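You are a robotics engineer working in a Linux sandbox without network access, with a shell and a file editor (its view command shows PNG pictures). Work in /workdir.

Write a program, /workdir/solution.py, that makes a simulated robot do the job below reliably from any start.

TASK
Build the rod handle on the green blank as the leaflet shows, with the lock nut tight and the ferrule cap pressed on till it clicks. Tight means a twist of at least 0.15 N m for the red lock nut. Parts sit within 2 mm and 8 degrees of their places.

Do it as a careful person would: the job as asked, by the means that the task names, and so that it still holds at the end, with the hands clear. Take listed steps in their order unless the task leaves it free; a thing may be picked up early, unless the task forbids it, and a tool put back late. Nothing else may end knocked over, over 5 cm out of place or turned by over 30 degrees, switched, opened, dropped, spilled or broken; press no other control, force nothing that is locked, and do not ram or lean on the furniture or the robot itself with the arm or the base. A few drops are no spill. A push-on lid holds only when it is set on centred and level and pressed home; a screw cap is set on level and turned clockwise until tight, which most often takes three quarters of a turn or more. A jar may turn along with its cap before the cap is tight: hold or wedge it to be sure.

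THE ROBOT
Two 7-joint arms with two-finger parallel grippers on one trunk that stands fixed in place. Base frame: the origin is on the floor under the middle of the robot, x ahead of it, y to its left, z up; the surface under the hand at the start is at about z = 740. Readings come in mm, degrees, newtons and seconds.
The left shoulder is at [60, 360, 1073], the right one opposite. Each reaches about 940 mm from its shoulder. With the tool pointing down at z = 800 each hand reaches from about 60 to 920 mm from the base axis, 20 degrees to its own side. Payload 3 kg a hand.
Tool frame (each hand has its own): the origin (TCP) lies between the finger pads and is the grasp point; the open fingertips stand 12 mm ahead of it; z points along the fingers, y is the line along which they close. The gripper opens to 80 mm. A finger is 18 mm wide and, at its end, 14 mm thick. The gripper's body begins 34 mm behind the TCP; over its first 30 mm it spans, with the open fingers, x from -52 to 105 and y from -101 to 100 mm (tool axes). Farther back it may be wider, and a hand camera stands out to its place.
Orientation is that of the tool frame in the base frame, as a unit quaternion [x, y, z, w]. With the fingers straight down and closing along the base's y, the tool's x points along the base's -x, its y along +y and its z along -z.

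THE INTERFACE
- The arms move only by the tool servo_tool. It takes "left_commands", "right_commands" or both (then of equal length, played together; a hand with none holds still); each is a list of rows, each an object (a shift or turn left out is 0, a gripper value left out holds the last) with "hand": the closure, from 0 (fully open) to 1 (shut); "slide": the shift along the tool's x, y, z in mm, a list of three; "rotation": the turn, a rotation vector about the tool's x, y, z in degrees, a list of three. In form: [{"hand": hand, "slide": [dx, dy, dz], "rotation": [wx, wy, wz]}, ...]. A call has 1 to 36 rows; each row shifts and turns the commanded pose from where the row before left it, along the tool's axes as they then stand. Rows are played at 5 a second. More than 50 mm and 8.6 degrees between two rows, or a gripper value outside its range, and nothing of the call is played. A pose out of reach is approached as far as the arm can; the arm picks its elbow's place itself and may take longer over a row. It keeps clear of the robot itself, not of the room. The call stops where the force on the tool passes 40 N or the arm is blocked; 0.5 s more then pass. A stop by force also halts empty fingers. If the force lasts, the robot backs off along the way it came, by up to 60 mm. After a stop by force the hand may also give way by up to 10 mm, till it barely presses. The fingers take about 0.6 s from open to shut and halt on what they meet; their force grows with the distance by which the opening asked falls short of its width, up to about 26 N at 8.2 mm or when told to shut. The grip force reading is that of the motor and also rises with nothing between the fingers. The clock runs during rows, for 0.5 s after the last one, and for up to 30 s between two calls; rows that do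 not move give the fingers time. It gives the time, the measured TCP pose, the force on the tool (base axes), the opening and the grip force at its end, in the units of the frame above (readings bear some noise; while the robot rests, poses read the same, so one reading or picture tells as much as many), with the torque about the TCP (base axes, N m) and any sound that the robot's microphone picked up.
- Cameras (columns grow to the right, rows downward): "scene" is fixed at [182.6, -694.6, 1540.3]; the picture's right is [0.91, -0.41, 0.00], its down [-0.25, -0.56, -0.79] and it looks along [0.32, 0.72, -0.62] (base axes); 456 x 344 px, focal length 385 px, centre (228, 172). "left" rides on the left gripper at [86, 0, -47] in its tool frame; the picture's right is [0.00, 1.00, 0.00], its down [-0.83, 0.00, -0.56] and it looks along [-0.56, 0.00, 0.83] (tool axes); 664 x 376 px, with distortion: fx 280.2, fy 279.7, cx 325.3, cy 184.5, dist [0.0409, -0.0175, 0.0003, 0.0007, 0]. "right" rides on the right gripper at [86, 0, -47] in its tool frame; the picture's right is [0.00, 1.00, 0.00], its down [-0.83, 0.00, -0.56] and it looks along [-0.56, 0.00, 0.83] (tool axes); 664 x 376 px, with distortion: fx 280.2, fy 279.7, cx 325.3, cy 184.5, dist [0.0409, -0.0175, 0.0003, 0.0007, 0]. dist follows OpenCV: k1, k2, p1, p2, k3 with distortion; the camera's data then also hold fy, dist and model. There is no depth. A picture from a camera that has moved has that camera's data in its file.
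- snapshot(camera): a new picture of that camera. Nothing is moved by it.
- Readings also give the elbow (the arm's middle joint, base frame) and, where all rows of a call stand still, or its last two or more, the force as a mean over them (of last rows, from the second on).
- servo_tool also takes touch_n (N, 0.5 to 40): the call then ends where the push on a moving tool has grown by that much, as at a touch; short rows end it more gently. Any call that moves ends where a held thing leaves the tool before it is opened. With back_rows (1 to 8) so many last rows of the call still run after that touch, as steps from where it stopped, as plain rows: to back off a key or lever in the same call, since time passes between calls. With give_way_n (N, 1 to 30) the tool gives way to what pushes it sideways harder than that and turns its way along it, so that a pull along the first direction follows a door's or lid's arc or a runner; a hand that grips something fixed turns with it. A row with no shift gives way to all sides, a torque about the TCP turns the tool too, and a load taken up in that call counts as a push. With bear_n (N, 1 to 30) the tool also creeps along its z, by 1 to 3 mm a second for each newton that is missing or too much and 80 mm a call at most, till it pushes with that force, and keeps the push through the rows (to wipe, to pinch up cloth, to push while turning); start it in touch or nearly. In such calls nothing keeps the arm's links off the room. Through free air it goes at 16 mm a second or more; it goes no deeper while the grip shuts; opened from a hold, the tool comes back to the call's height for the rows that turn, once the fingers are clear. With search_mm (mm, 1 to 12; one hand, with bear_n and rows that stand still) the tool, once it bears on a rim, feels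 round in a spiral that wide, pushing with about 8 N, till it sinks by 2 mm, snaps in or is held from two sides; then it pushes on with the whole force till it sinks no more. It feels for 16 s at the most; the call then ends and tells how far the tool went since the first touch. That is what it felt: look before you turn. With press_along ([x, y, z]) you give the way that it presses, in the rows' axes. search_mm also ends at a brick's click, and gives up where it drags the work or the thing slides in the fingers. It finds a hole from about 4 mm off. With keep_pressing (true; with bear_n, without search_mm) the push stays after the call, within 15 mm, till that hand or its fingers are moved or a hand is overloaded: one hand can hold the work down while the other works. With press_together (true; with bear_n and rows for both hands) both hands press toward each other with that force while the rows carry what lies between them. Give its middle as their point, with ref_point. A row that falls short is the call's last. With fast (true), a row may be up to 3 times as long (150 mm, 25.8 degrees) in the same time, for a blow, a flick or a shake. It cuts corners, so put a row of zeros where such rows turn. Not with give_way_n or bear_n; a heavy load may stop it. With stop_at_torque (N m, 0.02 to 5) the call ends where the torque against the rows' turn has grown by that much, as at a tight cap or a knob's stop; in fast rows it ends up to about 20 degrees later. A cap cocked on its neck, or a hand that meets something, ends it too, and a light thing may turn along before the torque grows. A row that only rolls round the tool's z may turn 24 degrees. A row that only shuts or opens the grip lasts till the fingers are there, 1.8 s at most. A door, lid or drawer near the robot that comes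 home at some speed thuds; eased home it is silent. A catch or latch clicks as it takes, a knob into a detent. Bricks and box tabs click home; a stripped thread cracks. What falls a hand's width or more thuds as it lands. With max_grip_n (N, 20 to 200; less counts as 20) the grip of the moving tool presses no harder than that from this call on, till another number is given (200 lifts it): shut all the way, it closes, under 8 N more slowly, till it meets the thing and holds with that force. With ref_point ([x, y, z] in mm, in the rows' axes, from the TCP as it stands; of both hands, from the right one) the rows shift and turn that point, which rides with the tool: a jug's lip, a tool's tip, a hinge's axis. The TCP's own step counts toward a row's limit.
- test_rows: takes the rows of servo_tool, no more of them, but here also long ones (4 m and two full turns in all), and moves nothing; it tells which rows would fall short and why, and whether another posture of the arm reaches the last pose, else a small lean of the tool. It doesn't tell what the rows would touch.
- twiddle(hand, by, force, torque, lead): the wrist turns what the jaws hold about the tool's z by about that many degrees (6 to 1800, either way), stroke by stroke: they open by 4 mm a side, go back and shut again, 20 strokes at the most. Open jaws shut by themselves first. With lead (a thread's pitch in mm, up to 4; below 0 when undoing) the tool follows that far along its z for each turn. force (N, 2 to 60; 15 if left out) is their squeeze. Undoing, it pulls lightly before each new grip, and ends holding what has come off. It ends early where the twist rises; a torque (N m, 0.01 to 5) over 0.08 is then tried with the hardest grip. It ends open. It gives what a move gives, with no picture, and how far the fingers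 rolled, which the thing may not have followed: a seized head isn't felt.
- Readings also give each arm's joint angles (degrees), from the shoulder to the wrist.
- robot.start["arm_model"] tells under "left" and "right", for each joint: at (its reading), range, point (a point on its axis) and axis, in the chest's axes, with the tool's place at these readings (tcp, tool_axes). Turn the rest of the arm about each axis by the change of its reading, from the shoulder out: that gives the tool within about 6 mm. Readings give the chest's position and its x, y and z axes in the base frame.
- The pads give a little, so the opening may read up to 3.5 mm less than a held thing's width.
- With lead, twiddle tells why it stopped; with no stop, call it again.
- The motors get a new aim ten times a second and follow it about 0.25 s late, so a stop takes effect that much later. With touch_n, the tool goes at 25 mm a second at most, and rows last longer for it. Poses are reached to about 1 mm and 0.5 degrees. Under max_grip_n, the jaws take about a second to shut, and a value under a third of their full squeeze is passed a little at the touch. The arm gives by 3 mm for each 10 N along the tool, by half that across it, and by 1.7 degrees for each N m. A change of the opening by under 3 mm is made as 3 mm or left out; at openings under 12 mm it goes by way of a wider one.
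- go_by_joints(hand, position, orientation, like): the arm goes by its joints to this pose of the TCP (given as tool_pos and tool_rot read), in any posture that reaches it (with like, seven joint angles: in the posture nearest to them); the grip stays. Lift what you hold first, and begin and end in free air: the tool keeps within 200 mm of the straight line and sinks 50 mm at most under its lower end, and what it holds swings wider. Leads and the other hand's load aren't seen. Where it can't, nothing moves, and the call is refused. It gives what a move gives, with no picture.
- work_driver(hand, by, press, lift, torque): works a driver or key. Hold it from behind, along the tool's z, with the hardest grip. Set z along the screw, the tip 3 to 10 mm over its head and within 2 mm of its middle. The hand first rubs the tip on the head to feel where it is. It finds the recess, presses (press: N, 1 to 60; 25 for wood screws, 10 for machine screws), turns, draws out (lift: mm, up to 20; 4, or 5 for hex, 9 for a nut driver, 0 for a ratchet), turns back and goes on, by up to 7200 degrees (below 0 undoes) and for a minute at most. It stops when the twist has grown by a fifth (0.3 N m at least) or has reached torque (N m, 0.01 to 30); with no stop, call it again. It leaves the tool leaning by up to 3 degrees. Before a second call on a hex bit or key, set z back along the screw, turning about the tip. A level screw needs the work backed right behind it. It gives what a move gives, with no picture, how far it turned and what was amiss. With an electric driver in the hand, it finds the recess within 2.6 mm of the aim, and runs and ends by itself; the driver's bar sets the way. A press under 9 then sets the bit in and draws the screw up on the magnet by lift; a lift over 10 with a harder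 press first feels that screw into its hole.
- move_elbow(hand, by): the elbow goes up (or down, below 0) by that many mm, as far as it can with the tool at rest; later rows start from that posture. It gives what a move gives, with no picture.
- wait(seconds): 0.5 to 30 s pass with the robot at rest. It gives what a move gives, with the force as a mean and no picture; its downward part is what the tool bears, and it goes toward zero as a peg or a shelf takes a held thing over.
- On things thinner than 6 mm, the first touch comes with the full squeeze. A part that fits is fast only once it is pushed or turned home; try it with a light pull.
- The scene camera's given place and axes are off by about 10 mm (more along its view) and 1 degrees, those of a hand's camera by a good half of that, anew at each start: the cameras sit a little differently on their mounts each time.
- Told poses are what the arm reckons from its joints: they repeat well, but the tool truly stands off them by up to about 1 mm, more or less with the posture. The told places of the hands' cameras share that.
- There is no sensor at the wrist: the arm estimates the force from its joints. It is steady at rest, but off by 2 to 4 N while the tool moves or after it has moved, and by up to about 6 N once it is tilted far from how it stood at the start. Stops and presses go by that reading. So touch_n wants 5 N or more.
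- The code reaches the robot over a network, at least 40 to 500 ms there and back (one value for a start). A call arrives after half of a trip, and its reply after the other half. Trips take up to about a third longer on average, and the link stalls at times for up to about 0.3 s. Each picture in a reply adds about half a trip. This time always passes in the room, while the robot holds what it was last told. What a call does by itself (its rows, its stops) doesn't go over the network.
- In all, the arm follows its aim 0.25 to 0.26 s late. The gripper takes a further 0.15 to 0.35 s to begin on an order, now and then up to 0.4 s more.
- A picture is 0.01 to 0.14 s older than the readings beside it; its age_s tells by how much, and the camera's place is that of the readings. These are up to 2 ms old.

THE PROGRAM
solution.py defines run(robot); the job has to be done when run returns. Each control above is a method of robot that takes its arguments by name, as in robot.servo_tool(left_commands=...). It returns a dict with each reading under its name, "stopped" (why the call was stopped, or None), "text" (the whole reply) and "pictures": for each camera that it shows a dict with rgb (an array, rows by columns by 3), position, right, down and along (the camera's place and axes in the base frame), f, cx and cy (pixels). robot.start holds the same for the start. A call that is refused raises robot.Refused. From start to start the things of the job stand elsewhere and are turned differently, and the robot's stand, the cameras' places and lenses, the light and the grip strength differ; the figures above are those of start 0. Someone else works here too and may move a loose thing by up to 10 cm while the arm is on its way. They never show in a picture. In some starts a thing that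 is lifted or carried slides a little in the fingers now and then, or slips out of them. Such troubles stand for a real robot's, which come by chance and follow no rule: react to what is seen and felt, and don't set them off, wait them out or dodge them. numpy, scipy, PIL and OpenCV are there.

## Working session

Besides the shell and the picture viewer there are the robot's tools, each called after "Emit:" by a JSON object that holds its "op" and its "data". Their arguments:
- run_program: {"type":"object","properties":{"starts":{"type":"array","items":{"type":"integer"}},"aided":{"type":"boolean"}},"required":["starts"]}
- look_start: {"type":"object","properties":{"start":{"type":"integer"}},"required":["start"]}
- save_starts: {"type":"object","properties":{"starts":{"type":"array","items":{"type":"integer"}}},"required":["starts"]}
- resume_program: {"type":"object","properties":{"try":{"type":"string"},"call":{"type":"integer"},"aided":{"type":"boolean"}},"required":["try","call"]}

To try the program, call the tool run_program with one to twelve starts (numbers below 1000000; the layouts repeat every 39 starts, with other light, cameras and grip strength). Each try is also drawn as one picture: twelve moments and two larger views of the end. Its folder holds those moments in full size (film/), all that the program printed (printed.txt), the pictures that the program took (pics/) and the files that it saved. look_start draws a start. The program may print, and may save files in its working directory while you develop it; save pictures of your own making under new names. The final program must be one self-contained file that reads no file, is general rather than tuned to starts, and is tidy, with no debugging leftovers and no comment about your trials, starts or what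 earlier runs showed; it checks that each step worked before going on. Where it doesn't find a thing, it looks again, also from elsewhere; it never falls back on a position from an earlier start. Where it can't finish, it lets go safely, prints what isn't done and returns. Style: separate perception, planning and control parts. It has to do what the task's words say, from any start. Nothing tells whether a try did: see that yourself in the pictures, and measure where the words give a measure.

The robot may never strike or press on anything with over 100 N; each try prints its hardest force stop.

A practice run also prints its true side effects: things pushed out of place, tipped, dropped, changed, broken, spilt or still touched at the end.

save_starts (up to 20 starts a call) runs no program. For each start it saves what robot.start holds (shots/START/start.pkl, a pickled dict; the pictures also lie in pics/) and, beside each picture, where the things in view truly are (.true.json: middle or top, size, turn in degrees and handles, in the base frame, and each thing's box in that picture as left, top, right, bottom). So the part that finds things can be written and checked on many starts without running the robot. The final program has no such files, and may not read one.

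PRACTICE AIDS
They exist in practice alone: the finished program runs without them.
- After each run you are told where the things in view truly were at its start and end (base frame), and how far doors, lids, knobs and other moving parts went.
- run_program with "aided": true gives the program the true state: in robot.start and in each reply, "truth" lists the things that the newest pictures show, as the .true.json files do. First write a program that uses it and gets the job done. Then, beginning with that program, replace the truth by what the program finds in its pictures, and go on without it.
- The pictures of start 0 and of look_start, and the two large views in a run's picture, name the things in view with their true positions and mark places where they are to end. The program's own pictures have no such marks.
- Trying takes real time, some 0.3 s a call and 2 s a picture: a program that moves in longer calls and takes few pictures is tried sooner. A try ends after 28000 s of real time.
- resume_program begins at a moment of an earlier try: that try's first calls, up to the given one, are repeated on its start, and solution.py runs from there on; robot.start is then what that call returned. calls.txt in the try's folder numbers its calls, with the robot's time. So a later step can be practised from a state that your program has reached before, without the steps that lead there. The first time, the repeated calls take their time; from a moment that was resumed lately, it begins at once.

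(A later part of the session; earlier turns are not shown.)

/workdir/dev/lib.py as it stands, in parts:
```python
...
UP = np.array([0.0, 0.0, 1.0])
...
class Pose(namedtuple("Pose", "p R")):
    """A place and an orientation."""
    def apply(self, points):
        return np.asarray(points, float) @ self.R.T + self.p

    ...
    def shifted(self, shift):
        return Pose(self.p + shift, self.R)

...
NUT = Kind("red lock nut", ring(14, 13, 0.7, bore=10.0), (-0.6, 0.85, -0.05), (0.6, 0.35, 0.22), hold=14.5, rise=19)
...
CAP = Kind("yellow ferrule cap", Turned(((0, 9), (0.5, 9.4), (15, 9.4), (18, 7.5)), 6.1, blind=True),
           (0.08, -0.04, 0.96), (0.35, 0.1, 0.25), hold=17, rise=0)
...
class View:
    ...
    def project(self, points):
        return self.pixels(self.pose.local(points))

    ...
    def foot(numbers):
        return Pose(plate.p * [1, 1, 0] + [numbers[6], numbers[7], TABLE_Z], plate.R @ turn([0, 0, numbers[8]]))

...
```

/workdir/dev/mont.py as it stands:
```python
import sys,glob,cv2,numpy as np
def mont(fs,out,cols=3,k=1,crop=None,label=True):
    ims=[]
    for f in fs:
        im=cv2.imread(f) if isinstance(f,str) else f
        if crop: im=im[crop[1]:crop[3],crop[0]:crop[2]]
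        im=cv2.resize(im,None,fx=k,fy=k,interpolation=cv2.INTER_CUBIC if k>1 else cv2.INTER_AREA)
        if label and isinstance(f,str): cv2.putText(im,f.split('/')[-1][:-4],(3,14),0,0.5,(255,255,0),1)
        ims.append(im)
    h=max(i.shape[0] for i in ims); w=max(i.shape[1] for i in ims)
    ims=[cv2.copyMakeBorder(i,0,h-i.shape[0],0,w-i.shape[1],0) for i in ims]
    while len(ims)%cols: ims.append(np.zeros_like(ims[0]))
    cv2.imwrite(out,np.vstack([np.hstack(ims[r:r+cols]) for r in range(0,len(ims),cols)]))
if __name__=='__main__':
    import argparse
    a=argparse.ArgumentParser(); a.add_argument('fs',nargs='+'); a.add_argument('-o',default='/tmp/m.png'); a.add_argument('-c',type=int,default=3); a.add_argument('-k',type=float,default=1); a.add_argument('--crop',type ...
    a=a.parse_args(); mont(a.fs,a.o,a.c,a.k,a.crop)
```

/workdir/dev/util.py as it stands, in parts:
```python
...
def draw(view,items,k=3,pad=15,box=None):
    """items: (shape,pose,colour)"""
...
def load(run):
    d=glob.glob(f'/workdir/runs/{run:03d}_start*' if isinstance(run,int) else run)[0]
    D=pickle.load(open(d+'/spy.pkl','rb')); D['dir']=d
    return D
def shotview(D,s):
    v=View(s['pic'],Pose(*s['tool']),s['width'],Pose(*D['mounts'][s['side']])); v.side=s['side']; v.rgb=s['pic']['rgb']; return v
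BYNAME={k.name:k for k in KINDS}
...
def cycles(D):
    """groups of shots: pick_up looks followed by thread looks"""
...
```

```bash
cd /workdir; cat src/i_room.py src/j_routes.py src/k_plans.py src/m_arm.py
```

```text
# ======================================================================================
# Planning: what is in the way
# ======================================================================================

BACKDROP_LEAN, BACKDROP_HEIGHT = np.radians(30), 270.0
FINGER_MARGIN, HAND_MARGIN, LINK_MARGIN, ARM_MARGIN = 1.5, 3.0, 8.0, 20.0
Column = namedtuple("Column", "place radius height")


def prism_distance(side, top):
    """The distance from an upright prism, given the distances from its side and from its top."""
    return np.where((side > 0) & (top > 0), np.hypot(side, top), np.maximum(side, top))


def column_round(part):
    shape = part.kind.shape
    rims = part.pose.apply(np.vstack([circle(radius, z, 12) for z, radius in shape.profile]))
    middle = part.pose.apply(shape.height / 2 * UP)
    return Column(middle, np.linalg.norm((rims - middle)[:, :2], axis=1).max(), rims[:, 2].max() - TABLE_Z)


class Room:
    """The blank's foot, the height built on it, the loose parts and the backdrop."""

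    def __init__(self, foot, backdrop):
        self.foot, self.built, self.parts = foot, CHUCK_HEIGHT, []
        self.backdrop = MAP_STEP * cv2.distanceTransform((~backdrop).astype(np.uint8), cv2.DIST_L2, 5)

    @property
    def tip(self):
        return self.foot.apply(BLANK_HEIGHT * UP)

    def part_columns(self, but=None):
        return [column_round(part) for part in self.parts if part is not but]

    def columns(self, but=None):
        fixture = [(24.0, CHUCK_HEIGHT), (BUTT.shape.radius, min(self.built, 130)), (GRIP.shape.radius, self.built),
                   (BLANK_RADIUS, BLANK_HEIGHT)]
        return [Column(self.foot.p, *size) for size in fixture] + self.part_columns(but)

    def distance(self, points, columns):
        """How far points are from the plate, the backdrop and the columns."""
        x, y, height = np.moveaxis((points - TABLE_Z * UP).astype(np.float32), -1, 0)
        outside = np.abs(self.foot.local(points)[..., :2]) - PLATE.half
        gap = prism_distance(prism_distance(outside[..., 0], outside[..., 1]), height - PLATE.height)
        row = np.clip((x - np.tan(BACKDROP_LEAN) * height - MAP_X[0]) / MAP_STEP + 0.5, 0, len(MAP_X) - 1).astype(int)
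        column = np.clip((y - MAP_Y[0]) / MAP_STEP + 0.5, 0, len(MAP_Y) - 1).astype(int)
        gap = np.minimum(gap, prism_distance(np.cos(BACKDROP_LEAN) * self.backdrop[row, column] - 2, height - BACKDROP_HEIGHT))
        for place, radius, top in columns:
            if height.min() < top + 100:
                gap = np.minimum(gap, prism_distance(np.hypot(x - place[0], y - place[1]) - radius, height - top))
        return gap

    def leeway(self, centres, radii, columns):
        """For each set of balls, how far it keeps from things; below 0 where it meets the table."""
        over_table = (centres[..., 2] - radii).min(axis=-1) - TABLE_Z
        gap = (self.distance(centres, columns) - radii).min(axis=-1)
        return np.where(over_table < 0, over_table, gap)

    def hand_leeway(self, p, R, opening, columns):
        return np.minimum(self.leeway(carried(finger_points(opening), p, R), FINGER_MARGIN, columns),
                          self.leeway(carried(HAND_BALLS[:, :3], p, R), HAND_BALLS[:, 3] + HAND_MARGIN, columns))

    def arm_leeway(self, chain, joints, other, columns):
        """How far the links keep from things, and the hand and links from the other arm's balls."""
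        posture = chain.forward(joints)
        links = chain.link_balls(posture)
        centres = np.concatenate([carried(HAND_BALLS[:, :3], posture.p, posture.R), links.centres], axis=1)
        apart = cdist(centres.reshape(-1, 3), other.centres).reshape(len(centres), -1, len(other.radii)) - other.radii
        apart = (apart.min(axis=2) - np.r_[HAND_BALLS[:, 3], links.radii]).min(axis=1)
        return np.minimum(apart - ARM_MARGIN, self.leeway(links.centres, links.radii + LINK_MARGIN, columns))
# ======================================================================================
# Planning: ways down to the work
# ======================================================================================

SWIVELS, WIDE_SWIVELS = (0.0, -35.0, 35.0), (0.0, -35.0, 35.0, -70.0, 70.0, -105.0, 105.0)
LEAST_SLACK, ROUTES_KEPT = 4.0, 40
TRAVEL_CLEARANCE = 66.0  # a move by joints may sink by 50 mm

Way = namedtuple("Way", "poses cost")
Way.__doc__ = "The tool's poses at a piece of work, from the first to the deepest, and how little they are liked."
Route = namedtuple("Route", "arm joints descent work opening cost deepest")
Route.__doc__ = "The joints high in free air, the poses from there down to the work, those of the work, and its joints."


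def shortage(value, plenty):
    return np.clip(1 - value / plenty, 0, 1) ** 2


def poses_between(first, second, step=35.0, angle=15.0):
    """Steps from many poses to as many others, the latter included."""
    turns = Rotation.from_matrix(first.R.transpose(0, 2, 1) @ second.R).as_rotvec()
    count = max(np.linalg.norm(second.p - first.p, axis=1).max() / step, np.degrees(np.linalg.norm(turns, axis=1).max()) / angle)
    return [Pose(first.p + share * (second.p - first.p), first.R @ Rotation.from_rotvec(share * turns).as_matrix())
            for share in np.linspace(0, 1, int(count) + 2)[1:]]


def plan_routes(arm, other, room, columns, ways, opening, hang=0.0, swivels=SWIVELS):
    """The arm's routes to those of the ways that it can go, cheapest first.

    other: the other arm's balls; hang: how far a held part reaches below the TCP.
    """
    chain = arm.chain
    work = [Pose(*map(np.array, zip(*poses))) for poses in zip(*(way.poses for way in ways))]
    p, R = work[0]
    lowest = np.minimum((carried(HAND_BALLS[:, :3], p, R)[..., 2] - HAND_BALLS[:, 3]).min(axis=1), p[:, 2] - max(hang, 15))
    rise = np.maximum(room.tip[2] + TRAVEL_CLEARANCE - lowest, 0)[:, None] * UP
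    stretch = np.maximum(chain.stretch(*work[-1]), EASY_STRETCH)
    descent = [Pose(chain.drawn_in(p + rise, R), R), Pose(chain.drawn_in(p + 0.7 * rise, R, stretch), R)]
    outward = work[::-1] + descent[::-1]
    path = outward[:1] + [pose for pair in zip(outward, outward[1:]) for pose in poses_between(*pair)]

    index, hand_gap = np.arange(len(ways)), np.full(len(ways), np.inf)
    for p, R in path:
        hand_gap[index] = np.minimum(hand_gap[index], room.hand_leeway(p[index], R[index], opening, columns))
        index = index[hand_gap[index] >= 0]
        if not len(index):
            return []
    swivel, index = np.tile(swivels, len(index)), np.repeat(index, len(swivels))
    deepest = joints = chain.solve(path[0].p[index], path[0].R[index], swivel)[0]
    slack = arm_gap = np.full(len(index), np.inf)
    for p, R in path:
        before = joints
        joints, miss = chain.follow(joints, p[index], R[index])
        slack = np.minimum(slack, chain.slack(joints))
        arm_gap = np.minimum(arm_gap, room.arm_leeway(chain, joints, other, columns))
        good = (miss < 1) & (slack >= LEAST_SLACK) & (arm_gap >= 0) & (np.abs(joints - before).max(axis=1) < 35)
        index, swivel, deepest, joints, slack, arm_gap = (v[good] for v in (index, swivel, deepest, joints, slack, arm_gap))
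        if not len(index):
            return []
    costs = (np.array([ways[i].cost for i in index]) + 6 * shortage(hand_gap[index], 15) + 5 * shortage(arm_gap, 30)
             + 3 * shortage(slack, 25) + np.abs(swivel) / 70 + np.abs(joints - arm.joints).max(axis=1) / 150)
    return [Route(arm, joints[k], [Pose(pose.p[index[k]], pose.R[index[k]]) for pose in descent], ways[index[k]].poses,
                  opening, costs[k], deepest[k]) for k in np.argsort(costs)[:ROUTES_KEPT]]
# ======================================================================================
# Planning: grips, threading, the two-handed hold for the nut, and pressing the cap
# ======================================================================================

YAWS, FINE_YAWS = np.arange(0.0, 360.0, 15.0), np.arange(0.0, 360.0, 5.0)
Search = namedtuple("Search", "yaws tilts swivels spare cost")
SEARCHES = (Search(YAWS, range(-24, 25, 8), SWIVELS, 14.0, 0.0),
            Search(FINE_YAWS, range(-48, 49, 8), WIDE_SWIVELS, 14.0, 0.0),
            Search(FINE_YAWS, range(-48, 49, 8), WIDE_SWIVELS, 7.0, 2.0))
EASY_COST = 4.0
CAP_DEPTH = 11.0
LOOK_HEIGHT, TIP_GAP, THREAD_DEPTH, STAND_OFF = 60.0, 24.0, 25.0, 45.0


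def grip_width(kind):
    """How wide a standing part is where the fingertips meet it."""
    return 2 * float(kind.shape.radius_at(kind.hold - 12))


def grip_pose(kind, place, yaw, tilt):
    """The tool's pose for taking a part that stands at the place, with the fingertips clear of the table."""
    lean = np.radians(abs(tilt))
    height = max(kind.hold, 12 * np.cos(lean) + 9 * np.sin(lean) + 2.4)
    return Pose(np.array([place[0], place[1], TABLE_Z + height]), tool_axes(yaw, tilt))


def tilt_cost(kind, tilt):
    return abs(tilt) / 8 * (1.5 if kind.shape.height < 10 else 0.8)


def plan_grips(arm, other, room, part, search):
    """Routes that end with the open fingers on both sides of a standing part, cheapest first."""
    grips = [(grip_pose(part.kind, part.pose.p, yaw, tilt), tilt) for tilt in search.tilts for yaw in search.yaws]
    ways = [Way([grip.shifted(LOOK_HEIGHT * UP), grip], search.cost + tilt_cost(part.kind, tilt)) for grip, tilt in grips]
    return plan_routes(arm, other, room, room.columns(part), ways, grip_width(part.kind) + search.spare,
                       part.kind.hold, search.swivels)


def thread_depth(room, kind, held):
    """How far below the blank's tip the foot of a held part is taken before it is let go."""
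    if kind.shape.blind:
        return CAP_DEPTH - 2
    return min(held.local(np.zeros(3))[2] + THREAD_DEPTH, BLANK_HEIGHT - room.built - 2)


def plan_threading(arm, other, room, kind, held):
    """Routes that bring a held part upright over the blank's tip and down on to it, cheapest first."""
    ways = []
    for yaw in YAWS:
        over = standing(*room.tip + TIP_GAP * UP, yaw).times(held.inverse())
        ways.append(Way([over, over.shifted(-(TIP_GAP + thread_depth(room, kind, held)) * UP)], 0.0))
    return plan_routes(arm, other, room, room.columns(), ways, grip_width(kind) + 12, held.local(np.zeros(3))[2])


def side_poses(room, height, heading, tilt, sweep=0.0):
    """A nearly level hand that comes in on the blank at that height, and then goes clockwise round it."""
    place = room.foot.apply(height * UP)
    poses = [Pose(place, tool_axes(heading - angle, tilt)) for angle in np.unique([0.0, sweep])]
    return [poses[0].shifted(-STAND_OFF * unit(poses[0].R[:, 2] * [1, 1, 0]))] + poses


def plan_nut_hold(arms, parked, room, seat_height, nut_height):
    """The routes of a hand that holds the reel seat and of one that turns the nut, or None."""
    pairs, columns = [], room.part_columns()
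    headings = np.arange(-150.0, 151.0, 10.0)
    for (holder, turner), balls in zip((arms, arms[::-1]), parked[::-1]):
        holds = [Way(side_poses(room, seat_height, heading, tilt), cost)
                 for heading in headings for tilt, cost in ((-80, 0.0), (-72, 1.0))]
        turns = [Way(side_poses(room, nut_height, heading, tilt, sweep), cost + (60 - sweep) / 8)
                 for heading in headings for tilt, cost in ((-80, 0.0), (-72, 0.5)) for sweep in (60.0, 40.0)]
        tried = []
        for hold in plan_routes(holder, balls, room, columns, holds, 44.0):
            if len(tried) < 5 and all(hold.work[-1].distance(pose)[1] > 15 for pose in tried):
                tried.append(hold.work[-1])
                routes = plan_routes(turner, holder.chain.balls(hold.deepest), room, columns, turns, 42.0)
                pairs += [(hold, route) for route in routes[:1]]
    return min(pairs, key=lambda pair: pair[0].cost + pair[1].cost, default=None)


def plan_pressing(arm, other, room, top):
    """Routes that set the shut fingertips on the point, cheapest first."""
    ways = []
    for tilt in (0, -8, 8, -16, 16):
        for yaw in YAWS:
            R = tool_axes(yaw, tilt)
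            touch = Pose(top - 12 * R[:, 2], R)
            ways.append(Way([touch.shifted(20 * UP), touch.shifted(9 * UP)], abs(tilt) / 2))
    return plan_routes(arm, other, room, room.part_columns(), ways, 0.0)
# ======================================================================================
# Control: one arm
# ======================================================================================

FULL_OPENING = 80.0
ROWS_PER_CALL = 36


class Mishap(Exception):
    """A step did not work out."""


class Arm:
    """One arm: its newest readings, the pose it was last told, its camera and its moves."""

    def __init__(self, robot, side):
        self.robot, self.side = robot, side
        start = robot.start
        chest = Pose(np.array(start["chest position"], float), np.array(start["chest axes"], float).T)
        self.chain = Chain(start["arm_model"][side], chest)
        self.read(start)
        self.aim, self.mount = self.pose, AS_TOLD
        self.tool_from_camera = camera_pose(start["pictures"][side]).inverse().times(self.pose)
        self.way_out = []

    def read(self, reply):
        def value(name):
            return np.array(reply[f"{self.side}_{name}"], float)

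        self.reply = reply
        self.pose = Pose(value("tool_pos"), Rotation.from_quat(value("tool_rot")).as_matrix())
        self.joints, self.force, self.torque = value("joint angles"), value("ft_force"), value("torque")
        self.width = float(value("width"))

    def look(self):
        """A view from the hand's camera, whose told pose also gives the tool's more finely than the readings."""
        picture = self.robot.snapshot(camera=self.side)["pictures"][self.side]
        self.pose = camera_pose(picture).times(self.tool_from_camera)
        return View(picture, self.pose, self.width, self.mount)

    def steps(self, goals, step, angle):
        """The poses, one for each row, on the straight ways from the aim through the goals."""
        poses, last = [], self.aim
        for goal in goals:
            shift, turned = last.distance(goal)
            count = max(1, int(np.ceil(max(shift / step, turned / angle))))
            poses += [last.toward(goal, (i + 1) / count) for i in range(count)]
            last = goal
        return poses

    def rows(self, poses, opening=None):
        rows = []
        for last, pose in zip([self.aim] + poses, poses):
            rows.append({"slide": last.local(pose.p).tolist(), "rotation": turn_vector(last.R.T @ pose.R).tolist()})
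            if opening is not None:
                rows[-1]["hand"] = float(np.clip(1 - opening / FULL_OPENING, 0, 1))
        return rows

    def arrive(self, reply, goal, free):
        """Takes in a reply and says whether the rows were played to their end."""
        self.read(reply)
        shift, turned = self.pose.distance(goal)
        done = not reply["stopped"] and shift < (4 if free else 15) and turned < 3
        if not done:
            self.aim = self.pose
        else:
            self.aim = goal.toward(self.pose, 0.4) if free else goal
        return done

    def play(self, rows, goal, free=True, **options):
        return self.arrive(self.robot.servo_tool(**{f"{self.side}_commands": rows}, **options), goal, free)

    def move(self, *goals, opening=None, step=40.0, angle=8.0, rest=0, free=True, **options):
        """Goes straight through the goals and rests there for some rows; free: the tool touches nothing at the end."""
        poses = self.steps(goals, step, angle) + rest * [goals[-1]]
        parts = [poses[first:first + ROWS_PER_CALL] for first in range(0, len(poses), ROWS_PER_CALL)]
        return all(self.play(self.rows(some, opening), some[-1], free, **options) for some in parts)

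    def settle(self, goal, within=0.4):
        """Takes out what is left between the measured pose and the goal."""
        for _ in range(3):
            if self.pose.distance(goal)[0] > within:
                self.aim = self.pose.toward(self.aim, 0.3)
                self.move(goal, rest=3)

    def set_opening(self, opening, **options):
        return self.move(self.aim, opening=opening, rest=1, free=False, **options)

    def go_by_joints(self, goal, like):
        try:
            reply = self.robot.go_by_joints(hand=self.side, position=goal.p.tolist(), like=list(map(float, like)),
                                            orientation=Rotation.from_matrix(goal.R).as_quat().tolist())
        except self.robot.Refused:
            return False
        done = self.arrive(reply, goal, True)
        self.aim = self.pose
        return done

    def enter(self, route, opening=None):
        """Goes by the route to the first pose of its work."""
        self.leave()
        if not self.go_by_joints(route.descent[0], route.joints) or np.abs(self.joints - route.joints).max() > 20:
            return False
        self.way_out = route.descent[::-1]
        if not self.move(*route.descent[1:], route.work[0], opening=opening, step=20.0, rest=4):
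            self.way_out = [pose for pose in self.way_out if pose.p[2] > self.pose.p[2] - 5]
            return False
        return True

    def leave(self):
        """Goes back up the way by which it came down."""
        way, self.way_out = self.way_out, []
        if way and not self.move(*way):
            self.way_out = [pose for pose in way if pose.p[2] > self.pose.p[2] - 5]
            raise Mishap(f"the {self.side} arm was stopped on its way up: {self.reply['stopped']}")


def move_together(arms, goals, opening=None):
    """Takes both arms straight to their goals in the same rows, and rests them there."""
    count = max(len(arm.steps([goal], 40.0, 8.0)) for arm, goal in zip(arms, goals))
    shares = np.minimum(np.arange(1, count + 4) / count, 1)
    commands = {f"{arm.side}_commands": arm.rows([arm.aim.toward(goal, share) for share in shares], opening)
                for arm, goal in zip(arms, goals)}
    reply = arms[0].robot.servo_tool(**commands)
    return all([arm.arrive(reply, goal, True) for arm, goal in zip(arms, goals)])
```

```bash
cd /workdir; cat src/n_job.py dev/main_spy.py dev/util.py dev/build.py dev/w_full.py
```

```text
# ======================================================================================
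# Control: the job
# ======================================================================================

PARK = {"left": Pose(np.array([400.0, 480, 1150]), FINGERS_DOWN), "right": Pose(np.array([400.0, -480, 1150]), FINGERS_DOWN)}
Station = namedtuple("Station", "x y z yaw tilt opening")
SURVEYS = ((Station(470, 190, 1075, 0, 22, 80), Station(720, 190, 1075, 0, 22, 20)),
           (Station(430, 380, 1100, 20, 15, 20), Station(690, 400, 1075, -15, 25, 80)),
           (Station(520, 140, 1130, -30, 10, 20), Station(740, 150, 1060, 25, 30, 80)))
GRIP_FORCE = 25.0
Hold = namedtuple("Hold", "arm kind pose")


def note(*words):
    print(*words)


class Job:
    def __init__(self, robot):
        self.arms = [Arm(robot, side) for side in ("left", "right")]
        self.to_do = list(LEAFLET_ORDER)
        self.room, self.feet = None, {}

    def other(self, arm):
        return self.arms[arm is self.arms[0]]

    def park_joints(self, arm):
        pose = PARK[arm.side]
        return arm.chain.solve(pose.p[None], pose.R[None], np.zeros(1))[0][0]

    def parked_balls(self, arm):
        return arm.chain.balls(self.park_joints(arm))

    def park(self, arm):
        arm.leave()
        if np.abs(arm.joints - self.park_joints(arm)).max() > 15 or arm.pose.distance(PARK[arm.side])[0] > 20:
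            if not arm.go_by_joints(PARK[arm.side], self.park_joints(arm)):
                raise Mishap(f"the {arm.side} arm could not be parked")

    def enter(self, routes, opening=None):
        """Takes the first of the routes that the arm does go, with the other arm out of the way."""
        for route in routes[:4]:
            self.park(self.other(route.arm))
            if route.arm.enter(route, opening):
                return route
            note("route failed", route.arm.reply["stopped"], route.arm.joints, route.joints)
            if route.arm.reply["stopped"]:
                break
        raise Mishap("no way to the work was found")

    # ---- looking round

    def survey(self, stations):
        """Views of the table from both hands, arm by arm."""
        views = {arm.side: [] for arm in self.arms}
        for x, y, z, yaw, tilt, opening in stations:
            move_together(self.arms, [Pose(np.array([x, s * y, z], float), tool_axes(s * yaw, tilt)) for s in (1, -1)], opening)
            for arm in self.arms:
                views[arm.side].append(arm.look())
        move_together(self.arms, [PARK[arm.side] for arm in self.arms], FULL_OPENING)
        return views

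    def calibrate(self, arm, views, plate):
        """Looks down on the blank from three sides, and fits the camera's mount and the blank's foot."""
        over = plate.p * [1, 1, 0] + (TABLE_Z + BLANK_HEIGHT + 40) * UP
        over = arm.chain.drawn_in(over[None], FINGERS_DOWN[None], EASY_STRETCH + 8)[0]
        poses = [Pose(over, tool_axes(arm.chain.bearing(over) + yaw)) for yaw in (-70, 0, 70)]
        for pose in poses:
            arm.move(*([pose.shifted(30 * UP)] if pose is poses[0] else []), pose, rest=4)
            views.append(arm.look())
        arm.way_out = [poses[-1].toward(PARK[arm.side], 0.2).shifted(25 * UP)]
        self.park(arm)
        arm.mount, self.feet[arm.side], support = calibrate(views, plate)
        note(arm.side, arm.mount.p, self.feet[arm.side].p, support.mean(axis=0))

    def set_up(self):
        views = self.survey(SURVEYS[0])
        plate, score = max((find_plate(view) for view in sum(views.values(), [])), key=lambda found: found[1])
        for arm in self.arms:
            self.calibrate(arm, views[arm.side], plate)
        foot = self.feet["left"].toward(self.feet["right"], 0.5)
        views = [view for some in views.values() for view in some[:2]]
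        self.room = Room(foot, find_backdrop(views, foot))
        self.take_stock(views)

    def take_stock(self, views):
        for view in views:
            cover_fixture(view, self.room.foot, self.room.built)
        parts = [part for part in find_parts(views, list(dict.fromkeys(self.to_do))) if part.score > PART_SCORE]
        self.room.parts = parts
        note("parts", len(parts), "of", len(self.to_do), [kind.name for kind in set(self.to_do) if sum(p.kind is kind for p in parts) != self.to_do.count(kind)])

    def look_round(self, stations):
        for arm in self.arms:
            self.park(arm)
        self.take_stock(sum(self.survey(stations).values(), []))

    # ---- taking a part

    def choose_grips(self, kind):
        """Pairs of a part of that kind and the routes to it, the easiest first."""
        choices = []
        for search in SEARCHES:
            for arm in self.arms:
                other = self.parked_balls(self.other(arm))
                for part in self.room.parts:
                    if part.kind is kind:
                        choices += [(route, part) for route in plan_grips(arm, other, self.room, part, search)]
            choices.sort(key=lambda choice: choice[0].cost)
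            while choices:
                route, part = choices[0]
                held = route.work[-1].inverse().times(part.pose)
                if plan_threading(route.arm, self.parked_balls(self.other(route.arm)), self.room, kind, held):
                    break
                choices = [c for c in choices if c[0].arm is not route.arm or abs(c[0].work[-1].R[2, 2] - route.work[-1].R[2, 2]) > 1e-3]
            if choices and choices[0][0].cost < EASY_COST:
                break
        return choices

    def pick_up(self, kind):
        choices = self.choose_grips(kind)
        if not choices:
            raise Mishap(f"no {kind.name} was found within reach")
        route, part = choices[0]
        arm = route.arm
        self.enter([route], route.opening)
        seen = measure_part([arm.look()], kind, part.pose, (8.0, 4.0, 2.5, 1.5))
        note(kind.name, arm.side, "cost %.1f" % route.cost, "seen", seen.pose.p - part.pose.p, "%.2f" % seen.score)
        self.room.parts = [other for other in self.room.parts if other is not part]
        if seen.score < 0.1:
            raise Mishap(f"the {kind.name} was no longer there")
        over, grip = (pose.shifted(seen.pose.p - part.pose.p) for pose in route.work)
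        arm.way_out.insert(0, over)
        arm.move(grip.shifted((kind.shape.height - kind.hold + 24) * UP), step=20.0, rest=3)
        arm.look()
        if not arm.move(grip, step=5.0, rest=2, touch_n=10) and arm.pose.distance(grip)[0] > 3:
            raise Mishap(f"the fingers met something on their way to the {kind.name}")
        arm.set_opening(0.0, max_grip_n=GRIP_FORCE)
        arm.look()
        note("   grip", arm.pose.p - grip.p, arm.width)
        if not -4.5 < arm.width - grip_width(kind) < 2:
            arm.set_opening(route.opening)
            raise Mishap(f"the fingers did not close on the {kind.name}")
        return Hold(arm, kind, arm.pose.inverse().times(seen.pose))

    # ---- putting it on

    def thread(self, hold):
        arm, kind, held = hold
        arm.leave()
        self.enter(plan_threading(arm, self.parked_balls(self.other(arm)), self.room, kind, held))
        view = arm.look()
        fitted, support = measure_held(view, kind, held)
        foot, blank = measure_blank(view, self.feet[arm.side], max(self.room.built + 15, 150))
        note("   held", fitted.p - held.p, turn_vector(fitted.R @ held.R.T)[1].round(1), "%.2f" % support, "blank", foot.p - self.feet[arm.side].p, "%.2f" % blank)
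        tip = foot.apply(BLANK_HEIGHT * UP)
        if support > 0.3 and np.linalg.norm(fitted.p - held.p) > 7:
            held = fitted
        R = axes_along((arm.aim.R @ held.R)[:, 2]).T @ arm.aim.R
        over = Pose(tip + 3 * UP - R @ held.p, R)
        arm.move(over, step=10.0, rest=3)
        arm.settle(over)
        arm.look()
        depth = thread_depth(self.room, kind, held)
        ok = arm.move(over.shifted(-11 * UP), step=2.0, free=False, touch_n=8)
        if not ok:
            note("   touch at", arm.pose.p - over.p, arm.force, arm.reply["stopped"])
            arm.move(arm.aim, rest=2, free=False, bear_n=10, search_mm=4, press_along=arm.aim.R[2].dot(-np.eye(3)).tolist())
            note("   search", arm.pose.p - over.p, arm.reply["stopped"], arm.reply["text"][:300])
            arm.aim = arm.pose
        ok = arm.move(over.shifted(-(3 + depth) * UP), step=5.0, rest=2, free=False, touch_n=10)
        note("   down", ok, arm.pose.p - over.p, arm.force, arm.width)
        arm.look()
        arm.set_opening(grip_width(kind) + 12)
        note("   heard", arm.reply.get("heard"))
        arm.move(arm.aim.shifted(0.01 * UP), rest=3)
        arm.look()
        arm.way_out.insert(0, over.shifted(TIP_GAP * UP))

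    def tighten_nut(self):
        seat = self.room.built - SEAT.rise - HOOD.rise - NUT.rise
        pair = plan_nut_hold(self.arms, [self.parked_balls(arm) for arm in self.arms], self.room, seat + 10.5, seat + 64)
        hold, turning = pair
        holder, turner = hold.arm, turning.arm
        self.park(holder)
        self.enter([hold], hold.opening)
        holder.look()
        holder.move(hold.work[1], step=10.0, rest=2)
        holder.way_out.insert(0, hold.work[0])
        if not turner.enter(turning, turning.opening):
            raise Mishap("the hand could not get to the nut")
        turner.look()
        _, start, end = turning.work
        turner.move(start, step=10.0, rest=2)
        turner.way_out.insert(0, turning.work[0])
        holder.set_opening(0.0, max_grip_n=200)
        note("holder", holder.side, holder.width, holder.force)
        for stroke in range(22):
            rows = [{"hand": 1.0}, {}] + turner.rows(turner.steps([end], 40.0, 4.0) + 2 * [end])
            ok = turner.play(rows, end, free=False, max_grip_n=30)
            holder.read(turner.reply)
            note(stroke, ok, turner.width, turner.torque[2], holder.torque[2], turner.force, turner.reply.get("heard"))
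            turner.play([{"hand": 1 - turning.opening / FULL_OPENING}, {}, {}], end, free=False)
            rows = turner.rows(turner.steps([start], 40.0, 8.0) + [start])
            turner.play(rows, start)
        turner.look()
        holder.set_opening(hold.opening)
        self.park(turner)
        holder.leave()

    def press_cap(self, arm):
        top = self.feet[arm.side].apply((BLANK_HEIGHT + 7) * UP)
        arm.leave()
        route = self.enter(plan_pressing(arm, self.parked_balls(self.other(arm)), self.room, top), 0.0)
        arm.look()
        arm.move(route.work[1].shifted(-6 * UP), step=5.0)
        arm.way_out.insert(0, route.work[0])
        for force in (14, 22, 30):
            arm.move(arm.aim, rest=10, free=False, bear_n=force, press_along=arm.aim.R[2].dot(-np.eye(3)).tolist())
            note("press", force, arm.pose.p, arm.force, arm.reply.get("heard"), arm.reply["stopped"])
            arm.aim = arm.pose
            if arm.reply.get("heard"):
                break
        arm.move(route.work[0], rest=3)
        arm.look()

    def build(self):
        while self.to_do:
            kind = self.to_do[0]
            for attempt in range(4):
                try:
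                    hold = self.pick_up(kind)
                    self.thread(hold)
                    break
                except Mishap as mishap:
                    note("MISHAP", mishap)
                    for arm in self.arms:
                        arm.leave()
                    self.look_round(SURVEYS[attempt % len(SURVEYS)])
            else:
                return
            self.to_do.pop(0)
            self.room.built += kind.rise
            if kind is NUT:
                self.tighten_nut()
            if kind is CAP:
                self.press_cap(hold.arm)
def run(robot):
    import pickle,sys,traceback,time
    np.set_printoptions(precision=1,suppress=True,linewidth=200)
    log=[]; shots=[]; lines=[]
    global note
    def note(*w): lines.append(f'[{len(log)}] '+' '.join(str(x) for x in w))
    saved=pickle.load(open(RESUME,'rb')) if globals().get('RESUME') else None
    class Spy:
        start=saved['start'] if saved else robot.start; Refused=robot.Refused
        def __getattr__(s,n):
            def f(**k):
                r=getattr(robot,n)(**k)
                if n=='snapshot': s.pic=r['pictures'][k['camera']]
                log.append((n,k,{a:b for a,b in r.items() if a not in('pictures',)}))
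                return r
            return f
    spy=Spy(); job=Job(spy); look=Arm.look
    if saved:
        r=robot.wait(seconds=0.5)
        for a in job.arms: a.read(r); a.aim=a.pose; a.mount=Pose(*saved['mounts'][a.side]); job.feet[a.side]=Pose(*saved['feet'][a.side])
    job.saved=saved
    def spied(arm):
        v=look(arm); f=sys._getframe(1)
        loc={k:(tuple(x) if isinstance(x,Pose) else x.name if isinstance(x,Kind) else (x.kind.name,tuple(x.pose)) if isinstance(x,Part) else None) for k,x in f.f_locals.items() if isinstance(x,(Pose,Kind,Part))}
        shots.append(dict(call=len(log),tag=f.f_code.co_name,line=f.f_lineno,side=arm.side,pic=spy.pic,tool=tuple(v.tool),width=arm.width,mount=tuple(arm.mount),todo=len(job.to_do),built=job.room.built if job.room else 0,loc=loc))
        return v
    Arm.look=spied
    t=time.process_time()
    try:
        work(job)
    except Exception:
        note(traceback.format_exc())
    print('left',len(job.to_do),'calls',len(log),'pics',len(shots),'cpu',round(time.process_time()-t),'touches',sum('touch at' in l for l in lines),[l[:110] for l in lines if 'MISHAP' in l or 'Traceback' in l or 'failed' in l][:4])
    open('notes.txt','w').write('\n'.join(lines)+'\n')
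    pickle.dump(dict(start=dict(spy.start),shots=shots,log=log,feet={k:tuple(v) for k,v in job.feet.items()},mounts={a.side:tuple(a.mount) for a in job.arms}),open('spy.pkl','wb'))
def restore(job,done):
    foot=job.feet['left'].toward(job.feet['right'],0.5)
    vs=[View(s['pic'],Pose(*s['tool']),s['width'],Pose(*job.saved['mounts'][s['side']])) for s in job.saved['shots'][:4]]
    job.room=Room(foot,find_backdrop(vs,foot))
    for k in LEAFLET_ORDER[:done]: job.room.built+=k.rise
    job.to_do=list(LEAFLET_ORDER[done:])
import sys,pickle,glob,json,time
sys.path.insert(0,'/workdir/dev')
from lib import *
from mont import mont
np.set_printoptions(precision=2,suppress=True,linewidth=200)
def toolpose(r,side): return Pose(np.array(r[side+'_tool_pos'],float),Rotation.from_quat(r[side+'_tool_rot']).as_matrix())
def mkview(side,r,pic,mount=AS_TOLD):
    v=View(pic,toolpose(r,side),r[side+'_width'],mount); v.side=side; v.rgb=pic['rgb']; return v
def truth(start):
    d={}
    T=json.load(open(f'/workdir/shots/{start%39}/pics/000_scene.true.json'))['things']
    return T
def draw(view,items,k=3,pad=15,box=None):
    """items: (shape,pose,colour)"""
    P=[view.project(pose.apply(seen_outline(view,sh,pose)[0])) for sh,pose,c in items]
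    allp=np.vstack(P)
    if box is None:
        if len(allp)==0: return np.zeros((10,10,3),np.uint8)
        x0,y0=np.maximum(allp.min(0)-pad,0).astype(int); x1,y1=np.minimum(allp.max(0)+pad,view.size).astype(int)
    else: x0,y0,x1,y1=box
    im=cv2.resize(np.ascontiguousarray(view.rgb[y0:y1,x0:x1,::-1]),None,fx=k,fy=k,interpolation=cv2.INTER_CUBIC)
    for p,(sh,pose,c) in zip(P,items):
        for u in p: cv2.circle(im,tuple(np.round(((u-[x0,y0]+0.5)*k-0.5)*16).astype(int)),12,c,-1,cv2.LINE_AA,4)
    return im
def mkviews(items,mount=AS_TOLD):
    """items: (side,reply,pic) of one side; uses a constant camera-in-tool"""
    vs=[mkview(*i,mount) for i in items]
    L=[v.tool.inverse().times(v.told) for v in vs]
    C=Pose(np.mean([l.p for l in L],0),Rotation.from_matrix([l.R for l in L]).mean().as_matrix())
    for v in vs: v.tool=v.told.times(C.inverse())
    return vs
NAMES={'rubber butt ring':'butt','pale cork ring':'pale','dark cork ring':'dark','gold trim ring':'trim','reel seat':'seat','sliding hood':'hood','tapered fore grip':'grip','winding check':'check','red lock nut':'nut','yellow ferrule cap':'cap'}
def calibrated(run,s):
    st,shots,log=pickle.load(open(f'/workdir/runs/0{run}_start{s}/survey.pkl','rb')); C=pickle.load(open('/workdir/dev/cal.pkl','rb')); out=[]
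    for sd in('left','right'):
        vs=mkviews([(side,r,pic) for tag,side,r,pic in shots if side==sd],C[s,sd][0]); out.append(vs)
    return out,C[s,'left'][1],st
def true_parts(s):
    T={}
    for cam in('scene','left','right'):
        for t in json.load(open(f'/workdir/shots/{s%39}/pics/000_{cam}.true.json'))['things']:
            if t['name'] in NAMES: T[tuple(t['centre'])]=NAMES[t['name']]
    return [(k,np.array(c[:2])) for c,k in T.items()]
CALRUNS=((13,0),(13,1),(14,2),(14,3),(14,4),(14,5),(14,8),(14,11))
KN=dict(zip('butt pale dark trim seat hood nut grip check cap'.split(),KINDS)); NK={v.name:k for k,v in KN.items()}
def report(parts,T,tag=''):
    ok=[];bad=[];left=list(T)
    for p in parts:
        m=[t for t in left if t[0]==NK[p.kind.name] and np.linalg.norm(t[1]-p.pose.p[:2])<7]
        if m: left=[t for t in left if t is not m[0]]; ok.append((round(p.score,2),m[0][0],round(float(np.linalg.norm(m[0][1]-p.pose.p[:2])),1)))
        else: bad.append((round(p.score,2),NK[p.kind.name],*map(int,p.pose.p[:2])))
    print(tag,'low',sorted(ok)[:3],'maxerr',max([o[2] for o in ok]+[0]),'false',bad[:4],'MISSED' if left else '',left or '')
class FakeArm:
    def __init__(s,st,side):
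        chest=Pose(np.array(st["chest position"],float),np.array(st["chest axes"],float).T)
        s.side=side; s.chain=Chain(st['arm_model'][side],chest)
        p=np.array([[400,480 if side=='left' else -480,1150.]]); s.joints=s.chain.solve(p,tool_axes(0)[None],np.zeros(1))[0][0]
def layout(s):
    st=pickle.load(open(f'/workdir/shots/{s}/start.pkl','rb'))
    foot,bd=pickle.load(open('/workdir/dev/layouts.pkl','rb'))[s]
    vs=[mkview(sd,st,st['pictures'][sd]) for sd in('left','right')]
    plate,score=max((find_plate(v) for v in vs),key=lambda r:r[1])
    if score>0.45: foot=Pose(plate.p*[1,1,0]+740*UP,plate.R)
    room=Room(foot,bd); room.parts=[Part(KN[k],standing(*c,740),1) for k,c in true_parts(s)]
    return room,[FakeArm(st,'left'),FakeArm(st,'right')]
def yawtilt(R):
    z=R[:,2]; yaw=np.degrees(np.arctan2(-R[0,1],R[1,1])); return round(yaw),round(np.degrees(np.arctan2(-(z@turn([0,0,yaw])[:,0]),-z[2])))
def load(run):
    d=glob.glob(f'/workdir/runs/{run:03d}_start*' if isinstance(run,int) else run)[0]
    D=pickle.load(open(d+'/spy.pkl','rb')); D['dir']=d
    return D
def shotview(D,s):
    v=View(s['pic'],Pose(*s['tool']),s['width'],Pose(*D['mounts'][s['side']])); v.side=s['side']; v.rgb=s['pic']['rgb']; return v
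BYNAME={k.name:k for k in KINDS}
def track(D,name,a,b):
    last=None
    for i in range(a,min(b,len(D['log']))):
        n,k,r=D['log'][i]
        T=[(t['centre'],t['tilt']) for t in r.get('truth',[]) if name in t['name']]
        if T!=last or r.get('stopped') or r.get('heard'): print(i+1,n,r.get('time_s'),T,(r.get('stopped') or '')[:90],r.get('heard') or '')
        last=T
def true_at(D,call,name,near):
    T=[t for t in D['log'][call-1][2].get('truth',[]) if t['name']==name]
    return min(T,key=lambda t:np.linalg.norm(np.array(t['centre'])-near),default=None)
def cycles(D):
    """groups of shots: pick_up looks followed by thread looks"""
    out=[]
    for s in D['shots']:
        if s['tag'] not in('pick_up','thread'): continue
        if s['tag']=='pick_up' and (not out or out[-1][-1]['tag']=='thread' or s['line']<=out[-1][-1]['line']): out.append([])
        out[-1].append(s)
    return out
import glob,sys
parts=sorted(glob.glob('/workdir/src/[a-y]_*.py'))
main=sys.argv[1:] 
txt='\n\n'.join(open(p).read().rstrip('\n')+'\n' for p in parts)
open('/workdir/dev/lib.py','w').write(txt)
if main and main[0]=='lib': sys.exit()
for m in main: txt+='\n\n'+open(m).read()
open('/workdir/solution.py','w').write(txt)
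print(len(txt.splitlines()),'lines')
def work(job):
    job.set_up(); job.build()
    for arm in job.arms: job.park(arm)
```

```bash
cd /workdir; python3 dev/mont.py shots/{0,3,6,9,14,21}/pics/000_scene.png -c 3 -k 1.3; python3 - <<'E'
import json,glob,collections
d=collections.defaultdict(list)
for s in range(39):
    for cam in('scene','left','right'):
        for t in json.load(open(f'/workdir/shots/{s}/pics/000_{cam}.true.json'))['things']:
            d[t['name']].append((s,t.get('centre') or t.get('middle') or t.get('top'),t.get('size')))
for k,v in d.items(): print(k,len(v),v[0])
E
```

```text
rubber butt ring 117 (0, [424.0, -51.0, 749.0], [34.0, 34.0, 18.0])
pale cork ring 468 (0, [451.0, 101.0, 746.0], [32.0, 32.0, 13.0])
dark cork ring 234 (0, [563.0, 177.0, 746.0], [32.0, 32.0, 13.0])
gold trim ring 117 (0, [592.0, 252.0, 744.0], [30.0, 30.0, 8.0])
reel seat 117 (0, [619.0, -104.0, 777.0], [27.0, 27.0, 74.0])
sliding hood 117 (0, [607.0, -332.0, 747.0], [27.0, 27.0, 13.0])
tapered fore grip 114 (0, [708.0, 162.0, 757.0], [29.0, 29.0, 34.0])
winding check 117 (0, [463.0, -126.0, 744.0], [22.0, 22.0, 9.0])
red lock nut 117 (0, [354.0, -178.0, 746.0], [28.0, 28.0, 13.0])
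yellow ferrule cap 117 (0, [567.0, -70.0, 749.0], [19.0, 19.0, 18.0])
leaflet 24 (14, [914.0, 375.0, 873.0], [420.0, 193.0, 265.0])
```

View /tmp/m.png

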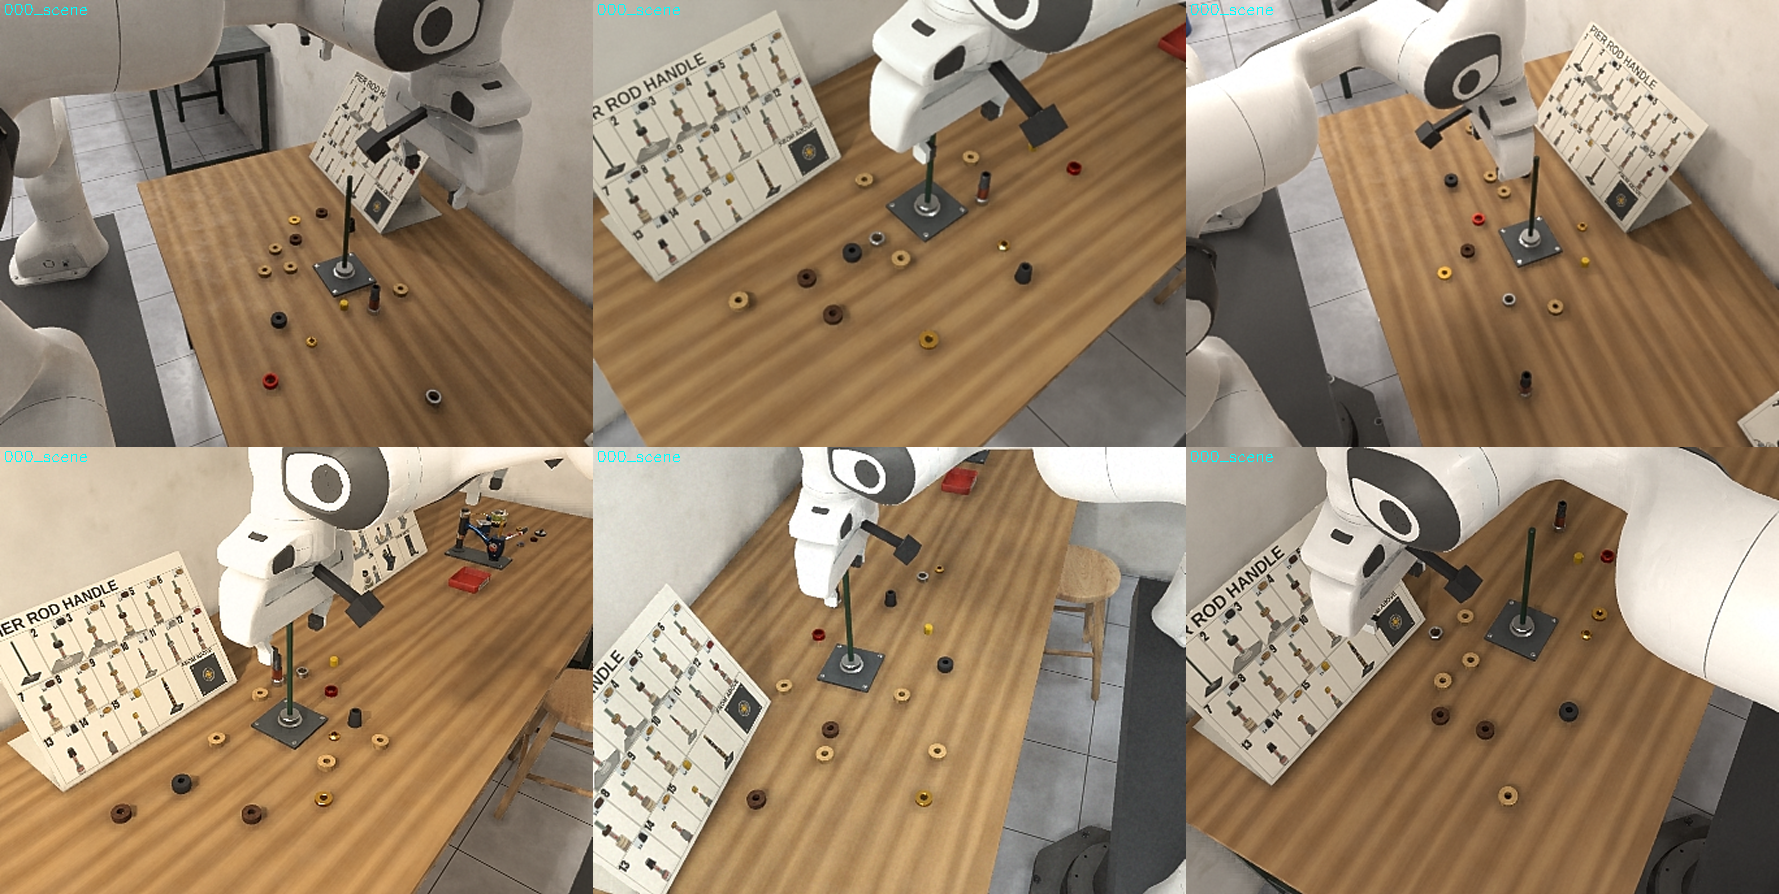

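```bash
cd /workdir; python3 dev/build.py lib; cat > /tmp/a.py <<'E'
from util import *
D=load('/workdir/runs/020_start11'); ims=[]
print(set(str(r.get('heard')) for n,k,r in D['log']))
for c in cycles(D):
    s=c[-1]
    if s['tag']!='thread': continue
    v=shotview(D,s); kind=BYNAME[s['loc']['kind']]; foot=Pose(*D['feet'][s['side']])
    base=s['built']
    if kind is NUT: base+=6
    if kind is CAP: base=260
    pose=foot.shifted(base*UP)
    uv=v.project(pose.apply(kind.shape.height/2*UP)).astype(int)
    box=(max(uv[0]-60,0),max(uv[1]-60,0),max(uv[0]-60,0)+120,max(uv[1]-60,0)+120)
    ims.append(draw(v,[(kind.shape,pose,(0,255,0))],3,box=box))
for i,im in enumerate(ims): cv2.imwrite(f'/tmp/t{i:02d}.png',im)
E
rm -f /tmp/t??.png; dev/py /tmp/a.py; python3 dev/mont.py /tmp/t??.png -c 5 -k 1
```

```text
{'None', 'snap', 'thud'}
```

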